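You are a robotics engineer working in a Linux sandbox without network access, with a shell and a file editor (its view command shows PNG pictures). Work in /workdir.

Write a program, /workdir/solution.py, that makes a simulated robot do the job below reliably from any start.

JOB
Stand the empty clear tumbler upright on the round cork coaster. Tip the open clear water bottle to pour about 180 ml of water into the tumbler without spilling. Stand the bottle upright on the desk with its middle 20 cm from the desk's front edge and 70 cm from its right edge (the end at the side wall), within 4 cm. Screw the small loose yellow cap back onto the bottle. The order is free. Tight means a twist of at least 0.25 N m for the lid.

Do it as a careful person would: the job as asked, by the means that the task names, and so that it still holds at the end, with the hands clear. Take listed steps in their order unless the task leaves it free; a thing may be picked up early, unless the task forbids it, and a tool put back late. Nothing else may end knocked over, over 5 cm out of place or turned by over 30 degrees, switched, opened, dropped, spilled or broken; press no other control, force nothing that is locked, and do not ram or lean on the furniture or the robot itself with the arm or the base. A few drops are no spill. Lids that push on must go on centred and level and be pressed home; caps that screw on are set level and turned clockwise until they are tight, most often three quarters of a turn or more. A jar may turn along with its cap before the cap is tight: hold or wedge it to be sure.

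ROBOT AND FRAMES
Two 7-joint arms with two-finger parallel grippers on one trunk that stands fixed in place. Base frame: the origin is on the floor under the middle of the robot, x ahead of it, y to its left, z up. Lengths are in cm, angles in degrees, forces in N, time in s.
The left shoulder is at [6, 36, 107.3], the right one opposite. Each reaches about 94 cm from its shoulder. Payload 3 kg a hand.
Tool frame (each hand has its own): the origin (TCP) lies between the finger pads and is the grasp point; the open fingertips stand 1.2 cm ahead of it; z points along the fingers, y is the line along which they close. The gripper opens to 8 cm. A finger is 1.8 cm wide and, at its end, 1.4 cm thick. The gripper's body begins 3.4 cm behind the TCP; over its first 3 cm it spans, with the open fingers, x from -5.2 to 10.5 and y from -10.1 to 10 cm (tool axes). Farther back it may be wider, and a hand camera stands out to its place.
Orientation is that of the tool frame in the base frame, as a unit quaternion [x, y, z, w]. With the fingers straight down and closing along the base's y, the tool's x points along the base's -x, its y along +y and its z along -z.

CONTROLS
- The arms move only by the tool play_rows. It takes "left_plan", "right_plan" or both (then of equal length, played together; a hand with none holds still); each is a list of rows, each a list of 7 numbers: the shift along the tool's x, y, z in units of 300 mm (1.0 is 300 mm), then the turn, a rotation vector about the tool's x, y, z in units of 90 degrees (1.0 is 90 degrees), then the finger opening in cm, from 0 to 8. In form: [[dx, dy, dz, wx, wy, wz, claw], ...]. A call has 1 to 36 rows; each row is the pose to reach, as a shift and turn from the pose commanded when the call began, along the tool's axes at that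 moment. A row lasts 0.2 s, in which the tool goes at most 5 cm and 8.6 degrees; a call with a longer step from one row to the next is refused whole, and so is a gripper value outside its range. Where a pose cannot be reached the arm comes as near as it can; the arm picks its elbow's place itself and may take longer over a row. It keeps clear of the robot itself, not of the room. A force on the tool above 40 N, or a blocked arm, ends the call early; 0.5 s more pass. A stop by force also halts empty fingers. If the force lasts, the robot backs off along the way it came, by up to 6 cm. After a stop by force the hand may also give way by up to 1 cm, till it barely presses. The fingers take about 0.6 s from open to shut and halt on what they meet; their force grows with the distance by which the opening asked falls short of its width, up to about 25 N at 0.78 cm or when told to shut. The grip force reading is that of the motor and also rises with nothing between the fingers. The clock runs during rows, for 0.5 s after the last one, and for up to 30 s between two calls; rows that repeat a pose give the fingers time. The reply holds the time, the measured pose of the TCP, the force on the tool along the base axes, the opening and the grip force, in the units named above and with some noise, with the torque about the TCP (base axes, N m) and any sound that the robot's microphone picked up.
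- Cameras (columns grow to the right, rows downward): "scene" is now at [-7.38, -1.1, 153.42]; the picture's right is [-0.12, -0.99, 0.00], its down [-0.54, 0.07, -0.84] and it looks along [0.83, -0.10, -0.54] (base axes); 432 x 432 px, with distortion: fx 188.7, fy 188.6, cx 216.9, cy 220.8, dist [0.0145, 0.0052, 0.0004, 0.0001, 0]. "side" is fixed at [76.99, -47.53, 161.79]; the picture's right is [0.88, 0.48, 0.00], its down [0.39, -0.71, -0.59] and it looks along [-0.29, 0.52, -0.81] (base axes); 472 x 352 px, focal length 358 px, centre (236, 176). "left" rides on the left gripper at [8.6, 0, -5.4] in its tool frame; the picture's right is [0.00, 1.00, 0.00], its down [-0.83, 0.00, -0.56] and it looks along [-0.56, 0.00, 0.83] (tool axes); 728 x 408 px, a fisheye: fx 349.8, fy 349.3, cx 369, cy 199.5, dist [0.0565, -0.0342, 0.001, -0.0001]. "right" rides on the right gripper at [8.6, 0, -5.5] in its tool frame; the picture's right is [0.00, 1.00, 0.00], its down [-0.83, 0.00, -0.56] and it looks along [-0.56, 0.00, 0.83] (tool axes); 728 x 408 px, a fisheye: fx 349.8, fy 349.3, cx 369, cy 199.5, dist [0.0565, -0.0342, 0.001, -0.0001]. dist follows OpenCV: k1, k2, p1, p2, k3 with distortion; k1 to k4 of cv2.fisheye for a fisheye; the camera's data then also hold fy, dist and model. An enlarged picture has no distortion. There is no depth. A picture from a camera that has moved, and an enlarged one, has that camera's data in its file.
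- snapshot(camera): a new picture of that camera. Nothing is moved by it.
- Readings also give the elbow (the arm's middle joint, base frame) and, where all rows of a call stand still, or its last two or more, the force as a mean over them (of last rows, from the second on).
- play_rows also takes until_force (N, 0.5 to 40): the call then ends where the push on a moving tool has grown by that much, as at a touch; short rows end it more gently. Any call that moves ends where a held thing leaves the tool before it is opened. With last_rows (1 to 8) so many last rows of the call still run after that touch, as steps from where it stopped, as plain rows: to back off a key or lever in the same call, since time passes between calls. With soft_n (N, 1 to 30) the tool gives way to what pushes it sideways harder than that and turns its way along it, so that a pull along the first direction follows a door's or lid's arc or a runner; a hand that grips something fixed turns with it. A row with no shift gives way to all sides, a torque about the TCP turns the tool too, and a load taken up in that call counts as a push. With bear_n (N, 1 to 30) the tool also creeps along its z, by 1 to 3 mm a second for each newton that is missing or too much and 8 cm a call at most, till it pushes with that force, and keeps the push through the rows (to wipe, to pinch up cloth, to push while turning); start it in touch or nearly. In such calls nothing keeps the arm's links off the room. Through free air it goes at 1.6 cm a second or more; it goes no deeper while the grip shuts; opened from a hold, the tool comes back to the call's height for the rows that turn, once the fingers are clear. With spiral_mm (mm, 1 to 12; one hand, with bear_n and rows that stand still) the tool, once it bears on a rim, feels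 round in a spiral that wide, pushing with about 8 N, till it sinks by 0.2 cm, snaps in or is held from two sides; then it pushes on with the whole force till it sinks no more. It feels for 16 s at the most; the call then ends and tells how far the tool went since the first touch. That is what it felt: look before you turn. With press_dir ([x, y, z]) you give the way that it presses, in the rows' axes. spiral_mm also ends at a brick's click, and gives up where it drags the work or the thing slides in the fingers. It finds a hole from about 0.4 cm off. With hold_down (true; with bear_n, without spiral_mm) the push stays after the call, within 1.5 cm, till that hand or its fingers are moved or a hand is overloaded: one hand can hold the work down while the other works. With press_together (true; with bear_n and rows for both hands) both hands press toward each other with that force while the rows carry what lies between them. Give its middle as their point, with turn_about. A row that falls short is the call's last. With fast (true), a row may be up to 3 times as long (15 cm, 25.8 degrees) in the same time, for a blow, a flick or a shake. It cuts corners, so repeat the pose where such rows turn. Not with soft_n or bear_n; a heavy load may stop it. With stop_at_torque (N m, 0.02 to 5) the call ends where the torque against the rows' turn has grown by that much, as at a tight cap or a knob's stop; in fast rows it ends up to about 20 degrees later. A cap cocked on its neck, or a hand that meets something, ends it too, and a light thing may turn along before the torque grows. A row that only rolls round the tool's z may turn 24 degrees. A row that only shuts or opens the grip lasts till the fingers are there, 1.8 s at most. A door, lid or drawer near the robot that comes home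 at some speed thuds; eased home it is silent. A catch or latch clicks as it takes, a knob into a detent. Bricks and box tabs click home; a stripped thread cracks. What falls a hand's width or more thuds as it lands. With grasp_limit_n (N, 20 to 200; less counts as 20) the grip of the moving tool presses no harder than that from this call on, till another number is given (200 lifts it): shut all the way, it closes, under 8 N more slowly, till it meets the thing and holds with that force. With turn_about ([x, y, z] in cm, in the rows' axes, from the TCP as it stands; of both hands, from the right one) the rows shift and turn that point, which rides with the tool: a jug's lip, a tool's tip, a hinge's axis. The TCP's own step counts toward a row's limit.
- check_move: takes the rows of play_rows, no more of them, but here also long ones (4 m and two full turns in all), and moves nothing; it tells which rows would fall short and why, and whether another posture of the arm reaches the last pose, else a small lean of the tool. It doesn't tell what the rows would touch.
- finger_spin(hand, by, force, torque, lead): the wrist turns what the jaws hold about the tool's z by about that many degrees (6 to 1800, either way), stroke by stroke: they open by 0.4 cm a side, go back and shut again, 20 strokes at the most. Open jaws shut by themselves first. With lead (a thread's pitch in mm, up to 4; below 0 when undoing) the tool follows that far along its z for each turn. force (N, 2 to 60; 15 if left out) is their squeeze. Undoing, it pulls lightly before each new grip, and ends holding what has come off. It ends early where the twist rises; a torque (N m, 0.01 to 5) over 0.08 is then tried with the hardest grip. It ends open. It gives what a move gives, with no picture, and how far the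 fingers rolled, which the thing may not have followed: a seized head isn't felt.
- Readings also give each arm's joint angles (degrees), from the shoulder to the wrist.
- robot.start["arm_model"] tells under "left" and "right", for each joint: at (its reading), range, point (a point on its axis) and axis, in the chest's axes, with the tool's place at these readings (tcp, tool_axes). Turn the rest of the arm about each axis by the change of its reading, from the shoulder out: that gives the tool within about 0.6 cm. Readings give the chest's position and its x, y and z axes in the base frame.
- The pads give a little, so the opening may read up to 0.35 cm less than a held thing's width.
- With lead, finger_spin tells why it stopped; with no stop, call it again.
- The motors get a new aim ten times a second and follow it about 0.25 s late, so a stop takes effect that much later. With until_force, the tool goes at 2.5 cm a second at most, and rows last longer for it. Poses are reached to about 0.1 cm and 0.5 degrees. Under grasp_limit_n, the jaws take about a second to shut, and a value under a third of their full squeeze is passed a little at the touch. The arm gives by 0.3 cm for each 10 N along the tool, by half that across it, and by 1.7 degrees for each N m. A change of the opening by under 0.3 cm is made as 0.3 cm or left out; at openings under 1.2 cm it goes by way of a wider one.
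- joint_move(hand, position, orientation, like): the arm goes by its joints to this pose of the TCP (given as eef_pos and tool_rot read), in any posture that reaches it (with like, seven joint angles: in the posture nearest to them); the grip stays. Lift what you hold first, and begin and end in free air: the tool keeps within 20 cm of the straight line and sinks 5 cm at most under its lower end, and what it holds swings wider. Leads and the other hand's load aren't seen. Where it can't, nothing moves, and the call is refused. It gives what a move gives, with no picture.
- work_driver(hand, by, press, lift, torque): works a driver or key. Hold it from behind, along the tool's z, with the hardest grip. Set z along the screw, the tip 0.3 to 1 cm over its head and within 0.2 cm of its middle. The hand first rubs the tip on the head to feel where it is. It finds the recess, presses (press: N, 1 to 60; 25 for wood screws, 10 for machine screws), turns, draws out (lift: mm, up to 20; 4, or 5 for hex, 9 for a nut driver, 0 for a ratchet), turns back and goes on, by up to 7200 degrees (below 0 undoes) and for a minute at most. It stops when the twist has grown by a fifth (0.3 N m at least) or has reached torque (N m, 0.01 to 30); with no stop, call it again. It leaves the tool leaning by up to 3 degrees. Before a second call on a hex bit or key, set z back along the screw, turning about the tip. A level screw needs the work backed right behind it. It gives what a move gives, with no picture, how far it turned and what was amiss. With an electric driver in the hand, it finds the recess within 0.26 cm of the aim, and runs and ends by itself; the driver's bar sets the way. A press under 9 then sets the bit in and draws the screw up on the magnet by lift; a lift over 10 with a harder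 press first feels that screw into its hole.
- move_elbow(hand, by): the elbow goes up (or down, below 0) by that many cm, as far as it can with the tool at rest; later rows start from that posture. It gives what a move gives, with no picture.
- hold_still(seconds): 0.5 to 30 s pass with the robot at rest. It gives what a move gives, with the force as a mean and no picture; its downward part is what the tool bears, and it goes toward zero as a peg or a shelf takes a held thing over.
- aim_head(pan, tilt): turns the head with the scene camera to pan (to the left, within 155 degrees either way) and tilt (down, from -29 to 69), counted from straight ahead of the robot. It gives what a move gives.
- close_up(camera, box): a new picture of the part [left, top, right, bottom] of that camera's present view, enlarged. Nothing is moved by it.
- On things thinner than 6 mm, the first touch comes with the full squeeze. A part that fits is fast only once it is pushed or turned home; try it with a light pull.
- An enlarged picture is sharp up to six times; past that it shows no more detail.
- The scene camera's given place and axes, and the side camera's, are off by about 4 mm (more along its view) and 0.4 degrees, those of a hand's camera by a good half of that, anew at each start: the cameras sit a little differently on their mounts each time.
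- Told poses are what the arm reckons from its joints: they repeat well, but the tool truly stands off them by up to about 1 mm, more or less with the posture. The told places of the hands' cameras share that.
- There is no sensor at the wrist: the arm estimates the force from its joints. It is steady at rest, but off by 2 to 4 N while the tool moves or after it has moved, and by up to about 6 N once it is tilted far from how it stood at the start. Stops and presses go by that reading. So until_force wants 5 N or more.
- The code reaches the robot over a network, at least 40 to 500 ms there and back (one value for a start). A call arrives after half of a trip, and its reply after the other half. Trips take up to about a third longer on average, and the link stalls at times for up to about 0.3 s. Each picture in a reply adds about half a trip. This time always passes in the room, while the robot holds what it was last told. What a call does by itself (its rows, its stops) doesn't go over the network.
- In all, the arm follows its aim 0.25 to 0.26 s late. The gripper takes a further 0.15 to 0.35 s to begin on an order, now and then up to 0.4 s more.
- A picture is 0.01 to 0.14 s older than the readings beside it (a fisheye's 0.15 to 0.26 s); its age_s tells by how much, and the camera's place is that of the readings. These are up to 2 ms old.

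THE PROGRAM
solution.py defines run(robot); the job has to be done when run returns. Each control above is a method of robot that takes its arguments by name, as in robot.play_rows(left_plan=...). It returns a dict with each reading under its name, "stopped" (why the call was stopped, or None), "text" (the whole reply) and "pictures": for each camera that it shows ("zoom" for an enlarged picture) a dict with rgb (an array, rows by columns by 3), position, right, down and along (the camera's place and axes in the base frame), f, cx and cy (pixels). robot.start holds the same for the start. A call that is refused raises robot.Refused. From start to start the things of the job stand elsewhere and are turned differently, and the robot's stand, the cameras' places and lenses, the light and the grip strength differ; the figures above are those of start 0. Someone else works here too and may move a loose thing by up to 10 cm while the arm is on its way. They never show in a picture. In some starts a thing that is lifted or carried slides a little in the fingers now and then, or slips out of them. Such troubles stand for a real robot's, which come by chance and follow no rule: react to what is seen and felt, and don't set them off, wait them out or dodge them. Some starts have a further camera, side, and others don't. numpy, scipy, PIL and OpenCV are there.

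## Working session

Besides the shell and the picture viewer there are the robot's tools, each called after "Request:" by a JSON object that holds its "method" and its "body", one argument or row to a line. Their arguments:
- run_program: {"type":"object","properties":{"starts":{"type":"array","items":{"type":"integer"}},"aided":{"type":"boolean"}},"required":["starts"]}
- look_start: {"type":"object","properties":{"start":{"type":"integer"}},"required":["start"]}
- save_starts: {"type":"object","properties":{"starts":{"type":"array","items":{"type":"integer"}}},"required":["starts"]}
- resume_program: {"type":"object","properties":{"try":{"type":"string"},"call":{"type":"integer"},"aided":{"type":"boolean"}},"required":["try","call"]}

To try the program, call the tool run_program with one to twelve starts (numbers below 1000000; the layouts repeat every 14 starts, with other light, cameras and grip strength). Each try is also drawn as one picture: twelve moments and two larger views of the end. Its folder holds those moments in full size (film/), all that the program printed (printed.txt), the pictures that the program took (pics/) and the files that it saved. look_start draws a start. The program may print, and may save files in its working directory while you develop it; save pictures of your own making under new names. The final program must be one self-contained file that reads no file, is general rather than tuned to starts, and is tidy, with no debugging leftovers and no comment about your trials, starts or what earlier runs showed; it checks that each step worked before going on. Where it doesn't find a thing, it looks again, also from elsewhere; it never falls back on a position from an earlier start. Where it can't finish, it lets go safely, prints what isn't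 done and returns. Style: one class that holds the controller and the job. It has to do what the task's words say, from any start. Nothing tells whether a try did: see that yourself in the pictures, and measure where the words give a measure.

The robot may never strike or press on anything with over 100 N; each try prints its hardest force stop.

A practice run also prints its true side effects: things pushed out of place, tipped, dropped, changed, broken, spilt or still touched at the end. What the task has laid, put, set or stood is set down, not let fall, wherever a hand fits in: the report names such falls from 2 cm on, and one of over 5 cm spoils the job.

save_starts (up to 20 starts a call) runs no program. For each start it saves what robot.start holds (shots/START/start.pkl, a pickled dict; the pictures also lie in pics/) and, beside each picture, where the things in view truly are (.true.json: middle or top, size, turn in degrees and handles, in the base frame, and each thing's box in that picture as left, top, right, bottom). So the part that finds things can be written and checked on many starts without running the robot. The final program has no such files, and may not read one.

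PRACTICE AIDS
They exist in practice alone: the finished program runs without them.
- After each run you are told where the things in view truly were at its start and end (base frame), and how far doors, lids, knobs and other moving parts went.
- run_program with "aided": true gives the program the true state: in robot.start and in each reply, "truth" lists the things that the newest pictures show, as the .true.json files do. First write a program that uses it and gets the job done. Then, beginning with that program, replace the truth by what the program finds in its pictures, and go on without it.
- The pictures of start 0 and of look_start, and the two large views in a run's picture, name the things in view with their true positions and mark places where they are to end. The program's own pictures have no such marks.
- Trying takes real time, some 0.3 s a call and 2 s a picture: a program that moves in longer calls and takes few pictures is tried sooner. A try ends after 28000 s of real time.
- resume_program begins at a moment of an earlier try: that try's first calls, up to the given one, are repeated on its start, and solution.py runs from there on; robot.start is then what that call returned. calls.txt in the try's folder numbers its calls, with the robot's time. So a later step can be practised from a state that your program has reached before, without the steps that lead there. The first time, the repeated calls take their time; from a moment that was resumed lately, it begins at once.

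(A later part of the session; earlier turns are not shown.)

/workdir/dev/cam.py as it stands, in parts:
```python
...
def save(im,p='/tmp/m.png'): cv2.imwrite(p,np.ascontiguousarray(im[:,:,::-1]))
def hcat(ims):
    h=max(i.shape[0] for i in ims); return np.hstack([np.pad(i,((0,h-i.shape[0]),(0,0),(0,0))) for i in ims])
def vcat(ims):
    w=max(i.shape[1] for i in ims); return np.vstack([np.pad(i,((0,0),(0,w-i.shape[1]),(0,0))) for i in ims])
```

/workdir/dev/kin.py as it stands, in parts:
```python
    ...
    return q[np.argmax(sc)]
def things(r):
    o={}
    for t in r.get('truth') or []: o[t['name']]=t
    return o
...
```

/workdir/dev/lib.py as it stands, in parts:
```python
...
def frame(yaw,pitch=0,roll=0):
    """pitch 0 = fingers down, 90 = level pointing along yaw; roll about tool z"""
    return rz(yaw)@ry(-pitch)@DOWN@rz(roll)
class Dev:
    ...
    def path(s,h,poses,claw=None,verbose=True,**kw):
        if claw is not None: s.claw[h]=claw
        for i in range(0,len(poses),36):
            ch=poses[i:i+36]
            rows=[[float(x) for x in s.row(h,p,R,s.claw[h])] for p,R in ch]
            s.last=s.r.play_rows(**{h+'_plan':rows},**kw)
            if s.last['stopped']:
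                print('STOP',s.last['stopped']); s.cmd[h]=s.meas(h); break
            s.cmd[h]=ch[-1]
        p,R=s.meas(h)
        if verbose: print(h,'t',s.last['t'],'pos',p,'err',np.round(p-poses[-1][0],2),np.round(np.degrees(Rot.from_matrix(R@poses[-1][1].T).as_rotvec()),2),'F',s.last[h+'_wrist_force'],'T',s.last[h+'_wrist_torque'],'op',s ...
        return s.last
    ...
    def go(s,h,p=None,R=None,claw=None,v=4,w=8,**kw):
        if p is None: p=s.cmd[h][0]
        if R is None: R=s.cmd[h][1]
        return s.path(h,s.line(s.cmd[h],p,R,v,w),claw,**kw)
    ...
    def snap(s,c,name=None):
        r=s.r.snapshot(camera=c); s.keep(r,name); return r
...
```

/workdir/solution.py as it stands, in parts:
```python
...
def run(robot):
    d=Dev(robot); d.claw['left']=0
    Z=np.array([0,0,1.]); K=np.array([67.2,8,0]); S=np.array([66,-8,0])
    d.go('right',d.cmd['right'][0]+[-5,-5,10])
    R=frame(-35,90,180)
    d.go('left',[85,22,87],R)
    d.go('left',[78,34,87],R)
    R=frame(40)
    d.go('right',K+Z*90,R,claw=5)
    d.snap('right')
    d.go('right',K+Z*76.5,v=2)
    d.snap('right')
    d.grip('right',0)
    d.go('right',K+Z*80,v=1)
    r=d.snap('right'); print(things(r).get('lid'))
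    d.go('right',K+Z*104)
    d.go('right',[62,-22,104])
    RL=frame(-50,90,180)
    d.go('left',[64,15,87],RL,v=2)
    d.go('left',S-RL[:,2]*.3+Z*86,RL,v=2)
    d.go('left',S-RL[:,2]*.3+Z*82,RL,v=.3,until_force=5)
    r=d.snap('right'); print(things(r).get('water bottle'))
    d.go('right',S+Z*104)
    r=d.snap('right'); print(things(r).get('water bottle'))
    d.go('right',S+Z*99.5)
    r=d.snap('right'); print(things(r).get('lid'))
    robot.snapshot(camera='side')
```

Request:
{"method": "resume_program", "body": {
  "try": "runs/005_start0",
  "call": 67,
  "aided": true
}}

```text
start 0: the program ran to its end; ended at 125 s after 21 calls; force stops 1, the hardest at 57 N; side effects: bottle is still touched; picture: runs/006_start0/film.png
truly, at the start (base frame, cm): tumbler middle [62.1, -23.7, 79.6], turned -44.0 degrees; coaster top [76.8, 1.3, 75.6], turned -92.0 degrees; water bottle middle [71.5, 17.8, 85.6], turned -5.0 degrees; desk top [100.5, 3.0, 75.0], turned -90.0 degrees; lid middle [67.2, 8.0, 75.6], turned -90.0 degrees
truly, at the end (base frame, cm): tumbler middle [77.2, 0.9, 80.2], turned -43.0 degrees; water bottle middle [66.0, -8.0, 85.7], turned -17.0 degrees; desk top [100.5, 3.0, 75.0], turned -90.0 degrees; coaster middle [77.0, 1.2, 75.3], turned -92.0 degrees; pen middle [90.2, -9.0, 75.5], turned -20.0 degrees; pencil middle [92.2, -15.0, 75.4], turned -8.0 degrees; index card middle [98.0, 6.0, 75.0], its own corners [[93.9, 12.1, 75.0], [94.5, -0.5, 75.0], [102.1, -0.1, 75.0], [101.5, 12.5, 75.0]], 100% lying open; desk right drawer middle [80.5, -34.8, 63.3], slid to 0.0 (shut 0.0, open 38.0)
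truly, parts that move: desk left drawer slides from 0 (shut) to 380 (open) mm: 0 at the start, 0 to 0 on the way, 0 at the end; desk right drawer slides from 0 (shut) to 380 (open) mm: 0 at the start, 0 to 0 on the way, 0 at the end; desk cleaner bottle trigger turns from 0 (shut) to 20 (open) degrees: -0 at the start, -0 to -0 on the way, -0 at the end
now the measured one
right t 102.7 pos [67.92  8.23 80.67] err [0.72 0.23 4.17] [-2.76 -5.15 -1.79] F [-3.0, 3.2, 2.6] T [-0.25, -0.31, -0.05] op 5.0 0.1 q [34.6, 56.7, 2.7, 70.7, -9.8, 50.6, 4.0]
right t 105.4 pos [67.9   8.24 80.86] err [-0.02  0.01  0.19] [1.2  1.04 0.39] F [-1.5, 1.3, 1.7] T [-0.17, -0.18, 0.12] op 0.0 17.9 q [33.6, 56.6, 3.8, 70.8, -8.9, 50.6, 2.5]
right t 106.5 pos [67.19  8.2  80.64] err [-0.01  0.2   0.64] [0.76 0.17 0.76] F [0.1, 1.7, 8.3] T [-0.62, -0.24, 0.29] op 0.0 17.2 q [34.3, 55.2, 3.3, 73.7, -9.6, 48.7, 3.4]
{'name': 'lid', 'centre': [67.2, 8.0, 75.6], 'size': [3.2, 3.2, 1.3], 'yaw': -90.0, 'tilt': 0, 'foot_top_z': [75.0, 76.3]}
right t 108.6 pos [ 67.69   7.47 104.13] err [ 0.49 -0.53  0.13] [1.34 1.34 0.61] F [-2.0, 2.0, -1.6] T [-0.22, -0.07, -0.1] op 0.0 17.7 q [32.5, 40.0, 5.5, 64.8, -7.2, 73.2, -0.3]
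right t 111.0 pos [ 62.78 -22.61 103.51] err [ 0.78 -0.61 -0.49] [1.34 1.34 0.61] F [-0.2, 0.2, -0.3] T [0.04, 0.28, 0.13] op 0.0 17.7 q [13.9, 6.3, -0.1, 116.9, -2.8, 53.4, -23.4]
left t 114.8 pos [64.   15.05 87.14] err [0.   0.05 0.14] [ 0.21  0.44 -0.38] F [0.5, 3.3, -4.6] T [-0.28, -0.81, -0.78] op 6.07 24.6 q [-43.7, 50.8, 51.5, 125.5, 121.1, 49.4, -6.2]
left t 117.9 pos [65.74 -7.69 86.05] err [-0.07  0.08  0.05] [ 0.21  0.44 -0.23] F [1.0, 2.9, -5.3] T [-0.39, -0.85, -0.58] op 6.07 24.0 q [-14.1, 63.5, 50.9, 102.6, 143.5, 43.8, -21.7]
STOP stopped in row 12 (left hand): the force on the tool changed by as much as was asked; the commanded pose now lies on the row's line, as far along as the tool got
left t 120.8 pos [65.84 -7.7  83.42] err [0.03 0.07 1.42] [ 0.14  0.29 -0.23] F [0.6, 2.4, -2.4] T [-0.35, -0.8, -0.52] op 6.07 24.2 q [-13.2, 67.2, 49.8, 100.6, 141.2, 44.8, -22.0]
{'name': 'water bottle', 'centre': [66.1, -8.0, 85.7], 'size': [6.4, 6.4, 21.3], 'yaw': -17.0, 'tilt': 0, 'foot_top_z': [75.0, 96.3]}
right t 122.7 pos [ 66.57  -8.48 103.6 ] err [ 0.57 -0.48 -0.4 ] [1.19 1.41 0.6 ] F [-2.7, 0.9, -1.3] T [0.0, -0.12, 0.01] op 0.0 17.6 q [21.2, 20.6, 4.4, 96.5, -5.3, 60.3, -11.0]
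{'name': 'water bottle', 'centre': [66.0, -8.0, 85.7], 'size': [6.4, 6.4, 21.3], 'yaw': -17.0, 'tilt': 0, 'foot_top_z': [75.0, 96.3]}
right t 124.7 pos [66.46 -8.33 99.06] err [ 0.46 -0.33 -0.44] [1.34 1.34 0.61] F [-2.8, 1.2, -0.1] T [-0.11, -0.33, 0.08] op 0.0 17.6 q [21.3, 23.1, 4.4, 99.7, -5.8, 54.6, -10.3]
{'name': 'lid', 'centre': [67.2, 8.0, 75.6], 'size': [3.2, 3.2, 1.3], 'yaw': -90.0, 'tilt': 0, 'foot_top_z': [75.0, 76.3]}
```

```bash
cd /workdir; grep -A1 STOP runs/006_start0/printed.txt | cut -c1-400 | head -3; sed -i 's/R=frame(40)/R=frame(-20)/; s/    d.go(.right.,K+Z\*104)/    d.go("right",K+Z*104); R=frame(20)/; s/d.go(.right.,\[62,-22,104\])/d.go("right",[62,-22,104],R)/' solution.py; sed -i 's/def things(r)/def things(r)/' dev/kin.py; cat >> solution.py <<'E'
    print('end')
E
```

```text
STOP stopped in row 7 (right hand): the force on the tool passed its limit at 57 N (the readings are from after the stop); the commanded pose is now the measured one
right t 102.7 pos [67.92  8.23 80.67] err [0.72 0.23 4.17] [-2.76 -5.15 -1.79] F [-3.0, 3.2, 2.6] T [-0.25, -0.31, -0.05] op 5.0 0.1 q [34.6, 56.7, 2.7, 70.7, -9.8, 50.6, 4.0]
--
```

Request:
{"method": "resume_program", "body": {
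  "try": "runs/005_start0",
  "call": 67,
  "aided": true
}}

```text
start 0: the program ran to its end; ended at 123 s after 21 calls; force stops 0; side effects: bottle is still touched; bottle/cap is still touched; picture: runs/007_start0/film.png
truly, at the start (base frame, cm): tumbler middle [62.1, -23.7, 79.6], turned -44.0 degrees; coaster top [76.8, 1.3, 75.6], turned -92.0 degrees; water bottle middle [71.5, 17.8, 85.6], turned -5.0 degrees; desk top [100.5, 3.0, 75.0], turned -90.0 degrees; lid middle [67.2, 8.0, 75.6], turned -90.0 degrees
truly, at the end (base frame, cm): tumbler middle [77.1, 0.9, 80.2], turned -44.0 degrees; water bottle middle [66.0, -8.0, 85.7], turned -20.0 degrees; desk top [100.5, 3.0, 75.0], turned -90.0 degrees; lid middle [65.9, -8.0, 98.4], turned -59.0 degrees; coaster middle [76.8, 1.3, 75.3], turned -92.0 degrees; pen middle [90.2, -9.0, 75.5], turned -20.0 degrees; pencil middle [92.2, -15.0, 75.4], turned -8.0 degrees; index card middle [98.0, 6.0, 75.0], its own corners [[93.9, 12.1, 75.0], [94.5, -0.5, 75.0], [102.1, -0.1, 75.0], [101.5, 12.5, 75.0]], 100% lying open; desk right drawer middle [80.5, -34.8, 63.3], slid to 0.0 (shut 0.0, open 38.0)
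truly, parts that move: desk right drawer slides from 0 (shut) to 380 (open) mm: 0 at the start, 0 to 0 on the way, 0 at the end; desk left drawer slides from 0 (shut) to 380 (open) mm: 0 at the start, 0 to 0 on the way, 0 at the end; desk cleaner bottle trigger turns from 0 (shut) to 20 (open) degrees: -0 at the start, -0 to -0 on the way, -0 at the end
102.4 pos [67.29  8.01 76.5 ] err [0.09 0.01 0.  ] [ 0.19 -0.27 -0.04] F [-2.3, -0.1, 0.6] T [0.02, -0.05, 0.21] op 5.0 0.1 q [39.4, 61.5, -5.5, 68.2, 6.3, 50.2, 52.9]
right t 104.7 pos [67.31  7.98 76.44] err [ 0.11 -0.02 -0.06] [ 0.19 -0.27 -0.04] F [-1.5, 0.2, 0.2] T [-0.12, 0.05, 0.22] op 3.07 24.6 q [39.4, 61.5, -5.5, 68.2, 6.3, 50.2, 52.9]
right t 106.1 pos [67.29  8.06 79.94] err [ 0.09  0.06 -0.06] [ 0.19 -0.27 -0.04] F [-2.3, 2.1, -1.6] T [-0.32, -0.1, 0.09] op 3.07 25.3 q [39.6, 57.5, -5.7, 70.1, 6.0, 52.4, 53.0]
{'name': 'lid', 'centre': [67.2, 8.0, 79.2], 'size': [3.2, 3.2, 1.3], 'yaw': -90.0, 'tilt': 0, 'foot_top_z': [78.5, 79.8]}
right t 108.2 pos [ 67.19   7.95 103.96] err [-0.01 -0.05 -0.04] [ 0.07 -0.25 -0.15] F [-0.7, 0.6, -0.9] T [-0.25, 0.0, 0.14] op 3.07 25.3 q [39.5, 41.8, -6.2, 61.6, 4.2, 76.5, 54.1]
right t 110.5 pos [ 61.87 -21.93 103.97] err [-0.13  0.07 -0.03] [-0.05 -0.36 -0.3 ] F [-3.1, 1.5, 0.4] T [-0.18, -0.29, -0.02] op 3.03 25.0 q [22.1, 6.4, -8.2, 115.4, 0.9, 57.9, -6.2]
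left t 113.6 pos [63.97 15.09 87.01] err [-0.03  0.09  0.01] [-0.15  0.25 -0.3 ] F [0.4, 2.5, -4.5] T [-0.13, -0.75, -0.59] op 6.1 25.2 q [-43.6, 51.1, 51.3, 125.4, 120.8, 49.8, -6.2]
left t 116.6 pos [65.75 -7.71 85.99] err [-0.06  0.06 -0.01] [-0.08  0.22 -0.38] F [0.2, 2.0, -5.3] T [-0.45, -0.88, -0.45] op 6.1 25.0 q [-14.7, 64.6, 51.7, 102.4, 142.8, 43.7, -22.3]
STOP stopped in row 13 (left hand): the force on the tool changed by as much as was asked; the commanded pose now lies on the row's line, as far along as the tool got
left t 119.9 pos [65.75 -7.74 83.06] err [-0.06  0.03  1.06] [-0.04  0.11 -0.27] F [1.5, 2.0, -3.5] T [-0.37, -1.01, -0.56] op 6.1 24.7 q [-13.1, 67.7, 49.5, 100.5, 140.8, 45.4, -22.0]
{'name': 'water bottle', 'centre': [66.0, -8.0, 85.7], 'size': [6.4, 6.4, 21.3], 'yaw': -20.0, 'tilt': 0, 'foot_top_z': [75.0, 96.3]}
right t 121.7 pos [ 66.02  -8.05 103.96] err [ 0.02 -0.05 -0.04] [-0.17 -0.38 -0.55] F [-2.3, -0.3, -0.7] T [-0.11, -0.1, 0.19] op 3.03 25.0 q [27.8, 21.3, -3.2, 94.3, 1.0, 64.2, 4.9]
{'name': 'water bottle', 'centre': [66.0, -8.0, 85.7], 'size': [6.4, 6.4, 21.3], 'yaw': -20.0, 'tilt': 0, 'foot_top_z': [75.0, 96.3]}
right t 123.0 pos [66.   -7.99 99.49] err [ 0.    0.01 -0.01] [-0.03 -0.47 -0.42] F [-1.9, 1.2, 1.2] T [0.0, -0.03, -0.07] op 3.03 24.7 q [27.6, 23.6, -2.9, 97.7, 1.1, 58.5, 4.8]
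{'name': 'lid', 'centre': [65.9, -8.0, 98.4], 'size': [3.2, 3.2, 1.3], 'yaw': -59.0, 'tilt': 0, 'foot_top_z': [97.7, 99.0]}
end
```

```bash
cd /workdir; tail -1 runs/007_start0/calls.txt; ls runs/007_start0/pics/*.png | xargs -n1 basename | tr '\n' ' '; python3 - <<'E'
import sys,glob; sys.path.insert(0,'/workdir/dev')
from cam import *
fs=sorted(glob.glob('runs/007_start0/pics/*right.png'))[-6:]
ims=[cv2.imread(f)[::-1,::-1,::-1] for f in fs]
save(vcat([hcat(ims[:2]),hcat(ims[2:4]),hcat(ims[4:])]))
E
```

```text
88 123.3 s snapshot
085_left.png 091_right.png 093_right.png 097_right.png 105_right.png 107_right.png 109_right.png 110_side.png 
```

View /tmp/m.png

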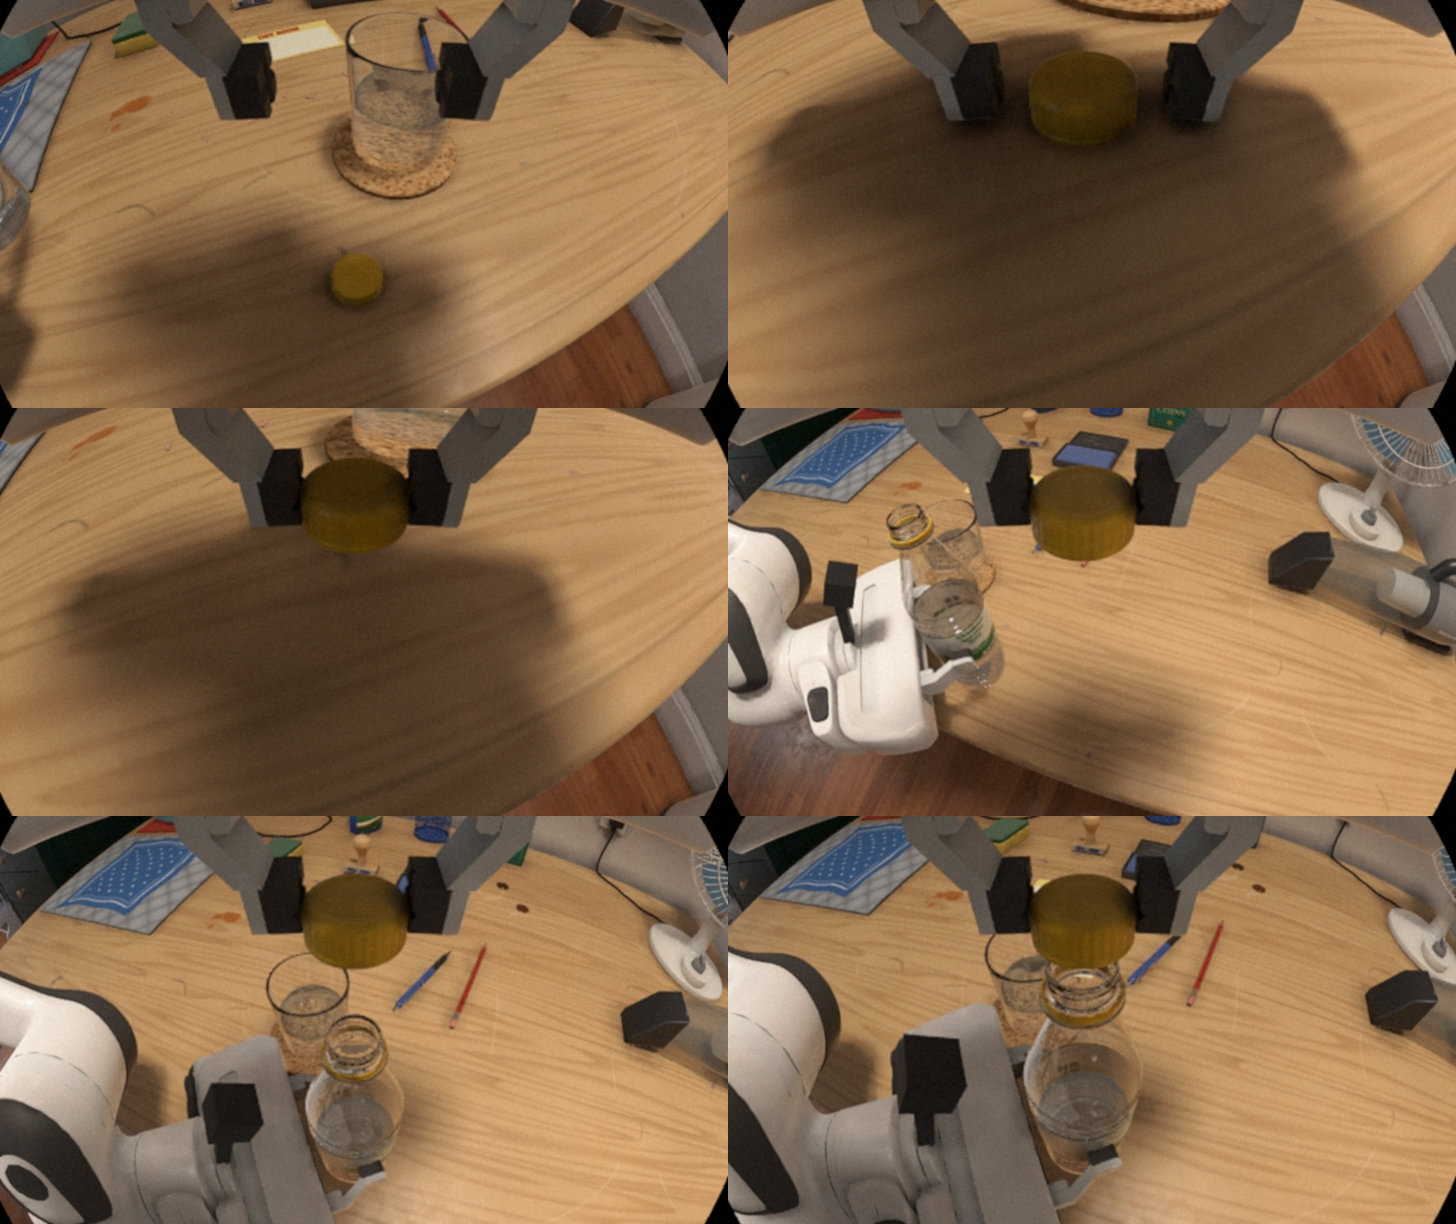

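```bash
cd /workdir; cat > solution.py <<'E'
import sys,os
sys.path.insert(0,'/workdir/dev')
from lib import *
from kin import *
from cam import *
np.set_printoptions(precision=2,suppress=True,linewidth=200)
def extra(r): return [l for l in r['text'].split('\n') if not l.startswith(('left_','right_','chest','head','t:'))]
def brief(r):
    t=things(r); return {k:[t[k].get(x) for x in ('centre','yaw','tilt','foot_top_z')] for k in t if k in('lid','water bottle')}
def run(robot):
    d=Dev(robot); d.claw['left']=0; d.claw['right']=0
    Z=np.array([0,0,1.]); S=np.array([66,-8,0])
    d.go('right',S+Z*99.5,frame(60))
    d.go('right',S+Z*95.5,v=.2,until_force=5); print(extra(d.last))
    r=d.snap('right'); print(brief(r))
    for k in range(12):
        rows=[[0,0,0,0,0,a/90,0] for a in (7.5,15,22.5,30)]
        r=d.last=robot.play_rows(right_plan=rows,bear_n=5,stop_at_torque=0.3)
        print(k,r['t'],r['right_eef_pos'],r['right_wrist_force'],r['right_wrist_torque'],r['left_wrist_torque'],r['right_opening'],r['right_joint angles'][6],extra(r),brief(r))
        if r['stopped'] or r['right_joint angles'][6]>100: break
    r=d.snap('right'); print(brief(r))
    r=robot.finger_spin(hand='right',by=720,lead=2.7,torque=0.35,force=25)
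    print(r['t'],r['right_eef_pos'],r['right_wrist_force'],r['right_wrist_torque'],r['right_opening'],r['right_joint angles'][6],extra(r))
    r=d.snap('right'); print(brief(r))
E
```

```text
(no output)
```

Request:
{"method": "resume_program", "body": {
  "try": "runs/007_start0",
  "call": 88,
  "aided": true
}}

```text
start 0: the program ran to its end; ended at 161 s after 11 calls; force stops 0; side effects: bottle is still touched; picture: runs/008_start0/film.png
truly, at the start (base frame, cm): tumbler middle [62.1, -23.7, 79.6], turned -44.0 degrees; coaster top [76.8, 1.3, 75.6], turned -92.0 degrees; water bottle middle [71.5, 17.8, 85.6], turned -5.0 degrees; desk top [100.5, 3.0, 75.0], turned -90.0 degrees; lid middle [67.2, 8.0, 75.6], turned -90.0 degrees
truly, at the end (base frame, cm): tumbler middle [77.1, 0.9, 80.2], turned -44.0 degrees; water bottle middle [65.9, -8.0, 85.7], turned -20.0 degrees; desk top [100.5, 3.0, 75.0], turned -90.0 degrees; lid middle [65.9, -8.0, 96.0], turned 80.0 degrees; coaster middle [76.8, 1.3, 75.3], turned -92.0 degrees; pen middle [90.2, -9.0, 75.5], turned -20.0 degrees; pencil middle [92.2, -15.0, 75.4], turned -8.0 degrees; index card middle [98.0, 6.0, 75.0], its own corners [[93.9, 12.1, 75.0], [94.5, -0.5, 75.0], [102.1, -0.1, 75.0], [101.5, 12.5, 75.0]], 100% lying open; desk right drawer middle [80.5, -34.8, 63.3], slid to 0.0 (shut 0.0, open 38.0)
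truly, parts that move: desk right drawer slides from 0 (shut) to 380 (open) mm: 0 at the start, 0 to 0 on the way, 0 at the end; desk left drawer slides from 0 (shut) to 380 (open) mm: 0 at the start, 0 to 0 on the way, 0 at the end; desk cleaner bottle trigger turns from 0 (shut) to 20 (open) degrees: -0 at the start, -0 to -0 on the way, -0 at the end
: the force on the tool changed by as much as was asked; the commanded pose now lies on the row's line, as far along as the tool got
right t 128.7 pos [65.97 -7.94 97.08] err [-0.03  0.06  1.58] [-0.16  0.04 -0.25] F [-2.3, 1.6, 0.6] T [-0.02, -0.18, 0.12] op 3.07 24.9 q [22.3, 25.3, 3.2, 98.5, -1.7, 56.2, -33.6]
["right joints allow a turn about the tool's z of: [160.0, -200.0]", "stopped in row 14 (right hand): the force on the tool changed by as much as was asked; the commanded pose now lies on the row's line, as far along as the tool got"]
{'water bottle': [[65.9, -8.0, 85.7], -20.0, 0, [75.0, 96.3]], 'lid': [[65.9, -8.0, 96.3], -12.0, 0, [95.7, 97.0]]}
0 130.4 [66.03, -7.98, 97.04] [-3.2, 3.0, 5.5] [-0.23, -0.09, 0.07] [-0.51, -1.04, -0.6] 3.07 -5.2 ["right joints allow a turn about the tool's z of: [130.0, -230.0]"] {'water bottle': [[65.9, -8.0, 85.7], -20.0, 0, [75.0, 96.3]], 'lid': [[65.9, -8.0, 96.3], -42.0, 0, [95.6, 96.9]]}
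1 131.8 [66.06, -7.99, 97.01] [-3.8, 0.2, 5.5] [0.22, -0.16, 0.08] [-0.43, -0.96, -0.61] 3.07 23.5 ["right joints allow a turn about the tool's z of: [100.0, -260.0]"] {'water bottle': [[65.9, -8.0, 85.7], -20.0, 0, [75.0, 96.3]], 'lid': [[65.9, -8.0, 96.2], -72.0, 0, [95.6, 96.9]]}
2 133.3 [66.01, -8.03, 96.98] [0.0, 0.7, 3.4] [-0.08, 0.14, 0.04] [-0.39, -1.09, -0.39] 3.07 52.1 ["right joints allow a turn about the tool's z of: [70.0, -290.0]"] {'water bottle': [[65.9, -8.0, 85.7], -20.0, 0, [75.0, 96.3]], 'lid': [[65.9, -8.0, 96.2], -102.0, 0, [95.5, 96.9]]}
3 134.8 [66.05, -8.07, 96.95] [-4.3, 1.0, 6.4] [-0.16, -0.11, 0.09] [-0.27, -0.84, -0.56] 3.07 80.7 ["right joints allow a turn about the tool's z of: [40.0, -320.0]"] {'water bottle': [[65.9, -8.0, 85.7], -20.0, 0, [75.0, 96.3]], 'lid': [[66.0, -8.0, 96.2], -132.0, 0, [95.5, 96.8]]}
4 136.2 [66.02, -8.07, 96.92] [-3.9, -0.5, 5.9] [-0.04, 0.0, -0.04] [-0.62, -0.97, -0.51] 3.07 109.1 ["right joints allow a turn about the tool's z of: [10.0, -350.0]"] {'water bottle': [[65.9, -8.0, 85.7], -20.0, 0, [75.0, 96.3]], 'lid': [[66.0, -8.0, 96.1], -162.0, 0, [95.5, 96.8]]}
{'water bottle': [[66.0, -8.0, 85.7], -20.0, 0, [75.0, 96.3]], 'lid': [[66.0, -8.0, 96.1], -162.0, 0, [95.5, 96.8]]}
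160.7 [65.97, -7.95, 96.79] [-0.9, 0.9, -0.9] [-0.26, 0.09, 0.12] 4.77 -5.8 ['fingers rolled: 107.0', 'strokes: 3', 'stopped: the twist at the wrist rose to the torque asked for']
{'water bottle': [[65.9, -8.0, 85.7], -20.0, 0, [75.0, 96.3]], 'lid': [[65.9, -8.0, 96.0], 80.0, 0, [95.4, 96.7]]}
```

```bash
cd /workdir; cut -c1-600 $(ls -d runs/* | tail -1)/printed.txt
```

```text
right t 125.3 pos [66.01 -7.95 99.47] err [ 0.01  0.05 -0.03] [-0.16  0.04 -0.16] F [-2.8, 0.9, -2.0] T [-0.12, -0.07, 0.05] op 3.07 25.0 q [22.3, 23.9, 3.2, 97.2, -1.6, 59.1, -33.8]
STOP stopped in row 14 (right hand): the force on the tool changed by as much as was asked; the commanded pose now lies on the row's line, as far along as the tool got
right t 128.7 pos [65.97 -7.94 97.08] err [-0.03  0.06  1.58] [-0.16  0.04 -0.25] F [-2.3, 1.6, 0.6] T [-0.02, -0.18, 0.12] op 3.07 24.9 q [22.3, 25.3, 3.2, 98.5, -1.7, 56.2, -33.6]
["right joints allow a turn about the tool's z of: [160.0, -200.0]", "stopped in row 14 (right hand): the force on the tool changed by as much as was asked; the commanded pose now lies on the row's line, as far along as the tool got"]
{'water bottle': [[65.9, -8.0, 85.7], -20.0, 0, [75.0, 96.3]], 'lid': [[65.9, -8.0, 96.3], -12.0, 0, [95.7, 97.0]]}
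0 130.4 [66.03, -7.98, 97.04] [-3.2, 3.0, 5.5] [-0.23, -0.09, 0.07] [-0.51, -1.04, -0.6] 3.07 -5.2 ["right joints allow a turn about the tool's z of: [130.0, -230.0]"] {'water bottle': [[65.9, -8.0, 85.7], -20.0, 0, [75.0, 96.3]], 'lid': [[65.9, -8.0, 96.3], -42.0, 0, [95.6, 96.9]]}
1 131.8 [66.06, -7.99, 97.01] [-3.8, 0.2, 5.5] [0.22, -0.16, 0.08] [-0.43, -0.96, -0.61] 3.07 23.5 ["right joints allow a turn about the tool's z of: [100.0, -260.0]"] {'water bottle': [[65.9, -8.0, 85.7], -20.0, 0, [75.0, 96.3]], 'lid': [[65.9, -8.0, 96.2], -72.0, 0, [95.6, 96.9]]}
2 133.3 [66.01, -8.03, 96.98] [0.0, 0.7, 3.4] [-0.08, 0.14, 0.04] [-0.39, -1.09, -0.39] 3.07 52.1 ["right joints allow a turn about the tool's z of: [70.0, -290.0]"] {'water bottle': [[65.9, -8.0, 85.7], -20.0, 0, [75.0, 96.3]], 'lid': [[65.9, -8.0, 96.2], -102.0, 0, [95.5, 96.9]]}
3 134.8 [66.05, -8.07, 96.95] [-4.3, 1.0, 6.4] [-0.16, -0.11, 0.09] [-0.27, -0.84, -0.56] 3.07 80.7 ["right joints allow a turn about the tool's z of: [40.0, -320.0]"] {'water bottle': [[65.9, -8.0, 85.7], -20.0, 0, [75.0, 96.3]], 'lid': [[66.0, -8.0, 96.2], -132.0, 0, [95.5, 96.8]]}
4 136.2 [66.02, -8.07, 96.92] [-3.9, -0.5, 5.9] [-0.04, 0.0, -0.04] [-0.62, -0.97, -0.51] 3.07 109.1 ["right joints allow a turn about the tool's z of: [10.0, -350.0]"] {'water bottle': [[65.9, -8.0, 85.7], -20.0, 0, [75.0, 96.3]], 'lid': [[66.0, -8.0, 96.1], -162.0, 0, [95.5, 96.8]]}
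{'water bottle': [[66.0, -8.0, 85.7], -20.0, 0, [75.0, 96.3]], 'lid': [[66.0, -8.0, 96.1], -162.0, 0, [95.5, 96.8]]}
160.7 [65.97, -7.95, 96.79] [-0.9, 0.9, -0.9] [-0.26, 0.09, 0.12] 4.77 -5.8 ['fingers rolled: 107.0', 'strokes: 3', 'stopped: the twist at the wrist rose to the torque asked for']
{'water bottle': [[65.9, -8.0, 85.7], -20.0, 0, [75.0, 96.3]], 'lid': [[65.9, -8.0, 96.0], 80.0, 0, [95.4, 96.7]]}
```

```bash
cd /workdir; cat runs/008_start0/calls.txt | tail -12; cat > solution.py <<'E'
import sys,os
sys.path.insert(0,'/workdir/dev')
from lib import *
from kin import *
from cam import *
np.set_printoptions(precision=2,suppress=True,linewidth=200)
def extra(r): return [l for l in r['text'].split('\n') if not l.startswith(('left_','right_','right joints','chest','head','t:'))]
def brief(r):
    t=things(r); return {k:[t[k].get(x) for x in ('yaw','foot_top_z')] for k in t if k in('lid','water bottle')}
def run(robot):
    robot.play_rows(right_plan=[[0,0,0,0,0,0,4.5]]*3)
    robot.play_rows(right_plan=[[0,0,0,0,0,-a/90,4.5] for a in range(20,221,20)])
    robot.play_rows(right_plan=[[0,0,0.3/30,0,0,0,4.5]]*2)
    robot.play_rows(right_plan=[[0,0,0,0,0,0,0]]*5)
    for k in range(34):
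        s=20 if k<4 else 4
        rows=[[0,0,0.3*s/360/30*f,0,0,s*f/90,0] for f in (.5,1,1,1,1)]
        r=robot.play_rows(right_plan=rows)
        print(k,r['right_eef_pos'][2],r['right_wrist_force'][2],'Tz',r['right_wrist_torque'][2],r['left_wrist_torque'][2],r['right_opening'],r['right_joint angles'][6],extra(r),brief(r))
E
```

```text
88 123.3 s snapshot
89 125.3 s play_rows
90 128.7 s play_rows
91 128.8 s snapshot
92 130.4 s play_rows
93 131.8 s play_rows
94 133.3 s play_rows
95 134.8 s play_rows
96 136.2 s play_rows
97 136.4 s snapshot
98 160.7 s finger_spin
99 160.8 s snapshot
```

Request:
{"method": "resume_program", "body": {
  "try": "runs/008_start0",
  "call": 97,
  "aided": true
}}

```text
start 0: the program ran to its end; ended at 201 s after 38 calls; force stops 0; side effects: bottle is still touched; bottle/cap is still touched; picture: runs/009_start0/film.png
truly, at the start (base frame, cm): tumbler middle [62.1, -23.7, 79.6], turned -44.0 degrees; coaster top [76.8, 1.3, 75.6], turned -92.0 degrees; water bottle middle [71.5, 17.8, 85.6], turned -5.0 degrees; desk top [100.5, 3.0, 75.0], turned -90.0 degrees; lid middle [67.2, 8.0, 75.6], turned -90.0 degrees
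truly, at the end (base frame, cm): tumbler middle [77.1, 0.9, 80.2], turned -44.0 degrees; coaster top [76.8, 1.3, 75.6], turned -92.0 degrees; water bottle middle [65.9, -7.9, 85.7], turned -21.0 degrees; desk top [100.5, 3.0, 75.0], turned -90.0 degrees; lid middle [65.9, -7.9, 96.0], turned 76.0 degrees; coaster middle [76.8, 1.3, 75.3], turned -92.0 degrees; pen middle [90.2, -9.0, 75.5], turned -20.0 degrees; eraser crumb middle [83.7, 9.0, 75.1], turned -23.0 degrees; pencil middle [92.2, -15.0, 75.4], turned -8.0 degrees; eraser crumb middle [84.7, 11.5, 75.1], turned -75.0 degrees; eraser crumb middle [84.2, 16.0, 75.1], turned -4.0 degrees; eraser crumb middle [88.2, 12.5, 75.1], turned 52.0 degrees; eraser crumb middle [86.7, 14.5, 75.1], turned 2.0 degrees; index card middle [98.0, 6.0, 75.0], its own corners [[93.9, 12.1, 75.0], [94.5, -0.5, 75.0], [102.1, -0.1, 75.0], [101.5, 12.5, 75.0]], 100% lying open; desk right drawer middle [80.5, -34.8, 63.3], slid to 0.0 (shut 0.0, open 38.0)
truly, parts that move: desk right drawer slides from 0 (shut) to 380 (open) mm: 0 at the start, 0 to 0 on the way, 0 at the end
0.0 Tz 0.39 -0.89 3.11 6.0 [] {'water bottle': [-21.0, [75.0, 96.3]], 'lid': [86.0, [95.4, 96.7]]}
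12 96.22 1.3 Tz 0.55 -1.07 3.11 9.5 [] {'water bottle': [-21.0, [75.0, 96.4]], 'lid': [83.0, [95.4, 96.7]]}
13 96.2 -0.1 Tz 0.47 -1.04 3.11 13.6 [] {'water bottle': [-21.0, [75.0, 96.3]], 'lid': [81.0, [95.4, 96.7]]}
14 96.19 -0.3 Tz 0.32 -0.99 3.07 17.4 [] {'water bottle': [-21.0, [75.0, 96.3]], 'lid': [81.0, [95.4, 96.7]]}
15 96.2 1.3 Tz 0.54 -1.1 3.07 21.1 [] {'water bottle': [-21.0, [75.0, 96.3]], 'lid': [80.0, [95.4, 96.7]]}
16 96.19 -1.3 Tz 0.52 -1.13 3.07 24.6 [] {'water bottle': [-21.0, [75.0, 96.3]], 'lid': [76.0, [95.4, 96.7]]}
17 96.19 1.2 Tz 0.67 -1.28 3.07 28.2 [] {'water bottle': [-21.0, [75.0, 96.3]], 'lid': [76.0, [95.4, 96.7]]}
18 96.19 -0.1 Tz 0.58 -1.19 3.11 32.3 [] {'water bottle': [-21.0, [75.0, 96.3]], 'lid': [76.0, [95.3, 96.7]]}
19 96.19 -1.3 Tz 0.58 -1.14 3.11 36.1 [] {'water bottle': [-21.0, [75.0, 96.3]], 'lid': [76.0, [95.3, 96.7]]}
20 96.19 1.5 Tz 0.43 -1.07 3.11 40.2 [] {'water bottle': [-21.0, [75.0, 96.3]], 'lid': [76.0, [95.3, 96.7]]}
21 96.19 2.1 Tz 0.48 -1.03 3.07 44.1 [] {'water bottle': [-21.0, [75.0, 96.3]], 'lid': [77.0, [95.3, 96.7]]}
22 96.19 0.6 Tz 0.27 -1.12 3.07 47.7 [] {'water bottle': [-21.0, [75.0, 96.3]], 'lid': [76.0, [95.3, 96.7]]}
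23 96.19 -0.4 Tz 0.82 -1.24 3.07 51.3 [] {'water bottle': [-21.0, [75.0, 96.3]], 'lid': [76.0, [95.4, 96.7]]}
24 96.19 -0.2 Tz 0.79 -1.15 3.11 55.3 [] {'water bottle': [-21.0, [75.0, 96.3]], 'lid': [76.0, [95.3, 96.7]]}
25 96.19 1.6 Tz 0.61 -1.08 3.11 59.1 [] {'water bottle': [-21.0, [75.0, 96.3]], 'lid': [76.0, [95.4, 96.7]]}
26 96.2 1.0 Tz 0.4 -1.06 3.11 63.1 [] {'water bottle': [-21.0, [75.0, 96.3]], 'lid': [76.0, [95.4, 96.7]]}
27 96.2 0.1 Tz 0.33 -1.12 3.11 66.8 [] {'water bottle': [-21.0, [75.0, 96.3]], 'lid': [76.0, [95.3, 96.7]]}
28 96.21 -1.4 Tz 0.18 -1.06 3.07 70.5 [] {'water bottle': [-21.0, [75.0, 96.3]], 'lid': [77.0, [95.3, 96.7]]}
29 96.21 -2.2 Tz 0.76 -1.21 3.07 74.3 [] {'water bottle': [-21.0, [75.0, 96.3]], 'lid': [76.0, [95.4, 96.7]]}
30 96.22 0.4 Tz 0.59 -1.2 3.07 78.2 [] {'water bottle': [-21.0, [75.0, 96.3]], 'lid': [76.0, [95.4, 96.7]]}
31 96.22 -0.1 Tz 0.56 -1.17 3.11 81.8 [] {'water bottle': [-21.0, [75.0, 96.3]], 'lid': [76.0, [95.4, 96.7]]}
32 96.22 -1.6 Tz 0.52 -1.13 3.11 85.8 [] {'water bottle': [-21.0, [75.0, 96.3]], 'lid': [76.0, [95.4, 96.7]]}
33 96.22 0.6 Tz 0.65 -1.04 3.11 89.7 [] {'water bottle': [-21.0, [75.0, 96.3]], 'lid': [76.0, [95.4, 96.7]]}
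```

```bash
cd /workdir; cut -c1-200 $(ls -d runs/* | tail -1)/printed.txt | head -14
```

```text
0 96.34 1.2 Tz -0.08 -0.46 3.11 -80.1 [] {'water bottle': [-20.0, [75.0, 96.3]], 'lid': [178.0, [95.5, 96.8]]}
1 96.32 0.6 Tz 0.08 -0.46 3.11 -61.3 [] {'water bottle': [-20.0, [75.0, 96.3]], 'lid': [158.0, [95.4, 96.8]]}
2 96.27 0.8 Tz -0.02 -0.58 3.11 -42.3 [] {'water bottle': [-20.0, [75.0, 96.3]], 'lid': [138.0, [95.4, 96.7]]}
3 96.25 1.1 Tz 0.07 -0.49 3.11 -23.9 [] {'water bottle': [-20.0, [75.0, 96.3]], 'lid': [118.0, [95.4, 96.7]]}
4 96.24 -1.3 Tz -0.02 -0.52 3.11 -20.4 [] {'water bottle': [-20.0, [75.0, 96.3]], 'lid': [114.0, [95.4, 96.7]]}
5 96.24 0.4 Tz 0.09 -0.43 3.11 -16.5 [] {'water bottle': [-20.0, [75.0, 96.3]], 'lid': [110.0, [95.4, 96.7]]}
6 96.23 0.9 Tz 0.11 -0.59 3.11 -12.6 [] {'water bottle': [-20.0, [75.0, 96.3]], 'lid': [106.0, [95.4, 96.7]]}
7 96.23 -0.4 Tz 0.16 -0.62 3.11 -9.0 [] {'water bottle': [-20.0, [75.0, 96.3]], 'lid': [102.0, [95.4, 96.7]]}
8 96.23 0.2 Tz 0.11 -0.54 3.11 -5.3 [] {'water bottle': [-20.0, [75.0, 96.3]], 'lid': [98.0, [95.4, 96.7]]}
9 96.22 -0.5 Tz 0.22 -0.84 3.11 -1.5 [] {'water bottle': [-20.0, [75.0, 96.3]], 'lid': [94.0, [95.4, 96.7]]}
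10 96.22 -1.3 Tz 0.24 -0.7 3.11 2.0 [] {'water bottle': [-21.0, [75.0, 96.3]], 'lid': [90.0, [95.4, 96.7]]}
11 96.22 0.0 Tz 0.39 -0.89 3.11 6.0 [] {'water bottle': [-21.0, [75.0, 96.3]], 'lid': [86.0, [95.4, 96.7]]}
12 96.22 1.3 Tz 0.55 -1.07 3.11 9.5 [] {'water bottle': [-21.0, [75.0, 96.4]], 'lid': [83.0, [95.4, 96.7]]}
13 96.2 -0.1 Tz 0.47 -1.04 3.11 13.6 [] {'water bottle': [-21.0, [75.0, 96.3]], 'lid': [81.0, [95.4, 96.7]]}
```

```bash
cd /workdir
cat > solution.py <<'E'
import sys,os
sys.path.insert(0,'/workdir/dev')
from lib import *
np.set_printoptions(precision=2,suppress=True,linewidth=200)
def run(robot):
    d=Dev(robot)
    d.go('left',[45,45,115],verbose=False)
    d.go('right',[44,-8,90],verbose=False)
    for yaw,depths in ((0,(-0.3,2.5,4.5,6,8,10,13,16,20)),(-45,(6,13,18)),(-90,(-0.3,2.5,6,10)),(45,(6,13,18)),(90,(6,10)),(180,(2.5,4,5,7,10,16))):
        d.go('right',[43,-8,92],verbose=False)
        if yaw==180: d.go('right',None,frame(135),verbose=False)
        if yaw==45: d.go('right',None,frame(0),verbose=False)
        d.go('right',None,frame(yaw),claw=4,verbose=False)
        out=[]
        for dep in depths:
            x0=50 if yaw==0 and dep<10 else 45
            d.go('right',[x0,-8,75-dep],verbose=False)
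            r=d.go('right',[58,-8,75-dep],v=.4,until_force=7,verbose=False)
            out.append((dep,round(58-r['right_eef_pos'][0],2),round(75-r['right_eef_pos'][2],1)))
            d.go('right',[x0,-8,75-dep],frame(yaw),verbose=False)
        print('yaw',yaw,out)
E
sed -i "s/print('STOP',s.last\['stopped'\]); s.cmd/verbose and print('STOP',s.last['stopped']); s.cmd/" dev/lib.py
```

```text
(no output)
```

Request:
{"method": "run_program", "body": {
  "starts": [3]
}}

```text
start 3: the program ran to its end; ended at 195 s after 97 calls; force stops 3, the hardest at 40 N; side effects: none; picture: runs/010_start3/film.png
truly, at the start (base frame, cm): tumbler middle [74.9, -25.1, 79.6], turned -39.0 degrees; coaster top [64.9, -11.9, 75.6], turned 80.0 degrees; water bottle middle [91.1, 12.5, 85.6], turned 125.0 degrees; desk top [100.5, -2.0, 75.0], turned -90.0 degrees
truly, at the end (base frame, cm): tumbler middle [74.9, -25.1, 79.6], turned -39.0 degrees; coaster top [64.9, -11.9, 75.6], turned 80.0 degrees; water bottle middle [91.1, 12.5, 85.6], turned 125.0 degrees; desk top [100.5, -2.0, 75.0], turned -90.0 degrees; coaster middle [64.9, -11.9, 75.3], turned 80.0 degrees; lid middle [69.0, 1.0, 75.6], turned -90.0 degrees
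truly, parts that move: desk right drawer slides from 0 (shut) to 380 (open) mm: 0 at the start, 0 to 0 on the way, -0 at the end
yaw 0 [(-0.3, 0.86, -0.3), (2.5, 1.04, 2.5), (4.5, 5.22, 4.5), (6, 5.19, 6.0), (8, 5.22, 8.0), (10, 5.17, 10.1), (13, 4.34, 13.0), (16, 4.56, 16.0), (20, 4.45, 20.2)]
yaw -45 [(6, 8.1, 6.0), (13, 7.57, 13.0), (18, 5.25, 18.0)]
yaw -90 [(-0.3, 3.42, -0.3), (2.5, 4.5, 2.5), (6, 10.12, 6.0), (10, 10.31, 9.9)]
yaw 45 [(6, 8.36, 6.1), (13, 8.09, 13.0), (18, 5.46, 18.0)]
yaw 90 [(6, 10.05, 6.0), (10, 9.82, 10.0)]
yaw 180 [(2.5, 1.08, 2.5), (4, 1.78, 4.0), (5, 9.55, 5.0), (7, 10.95, 7.0), (10, 10.54, 10.1), (16, 7.98, 15.8)]
```

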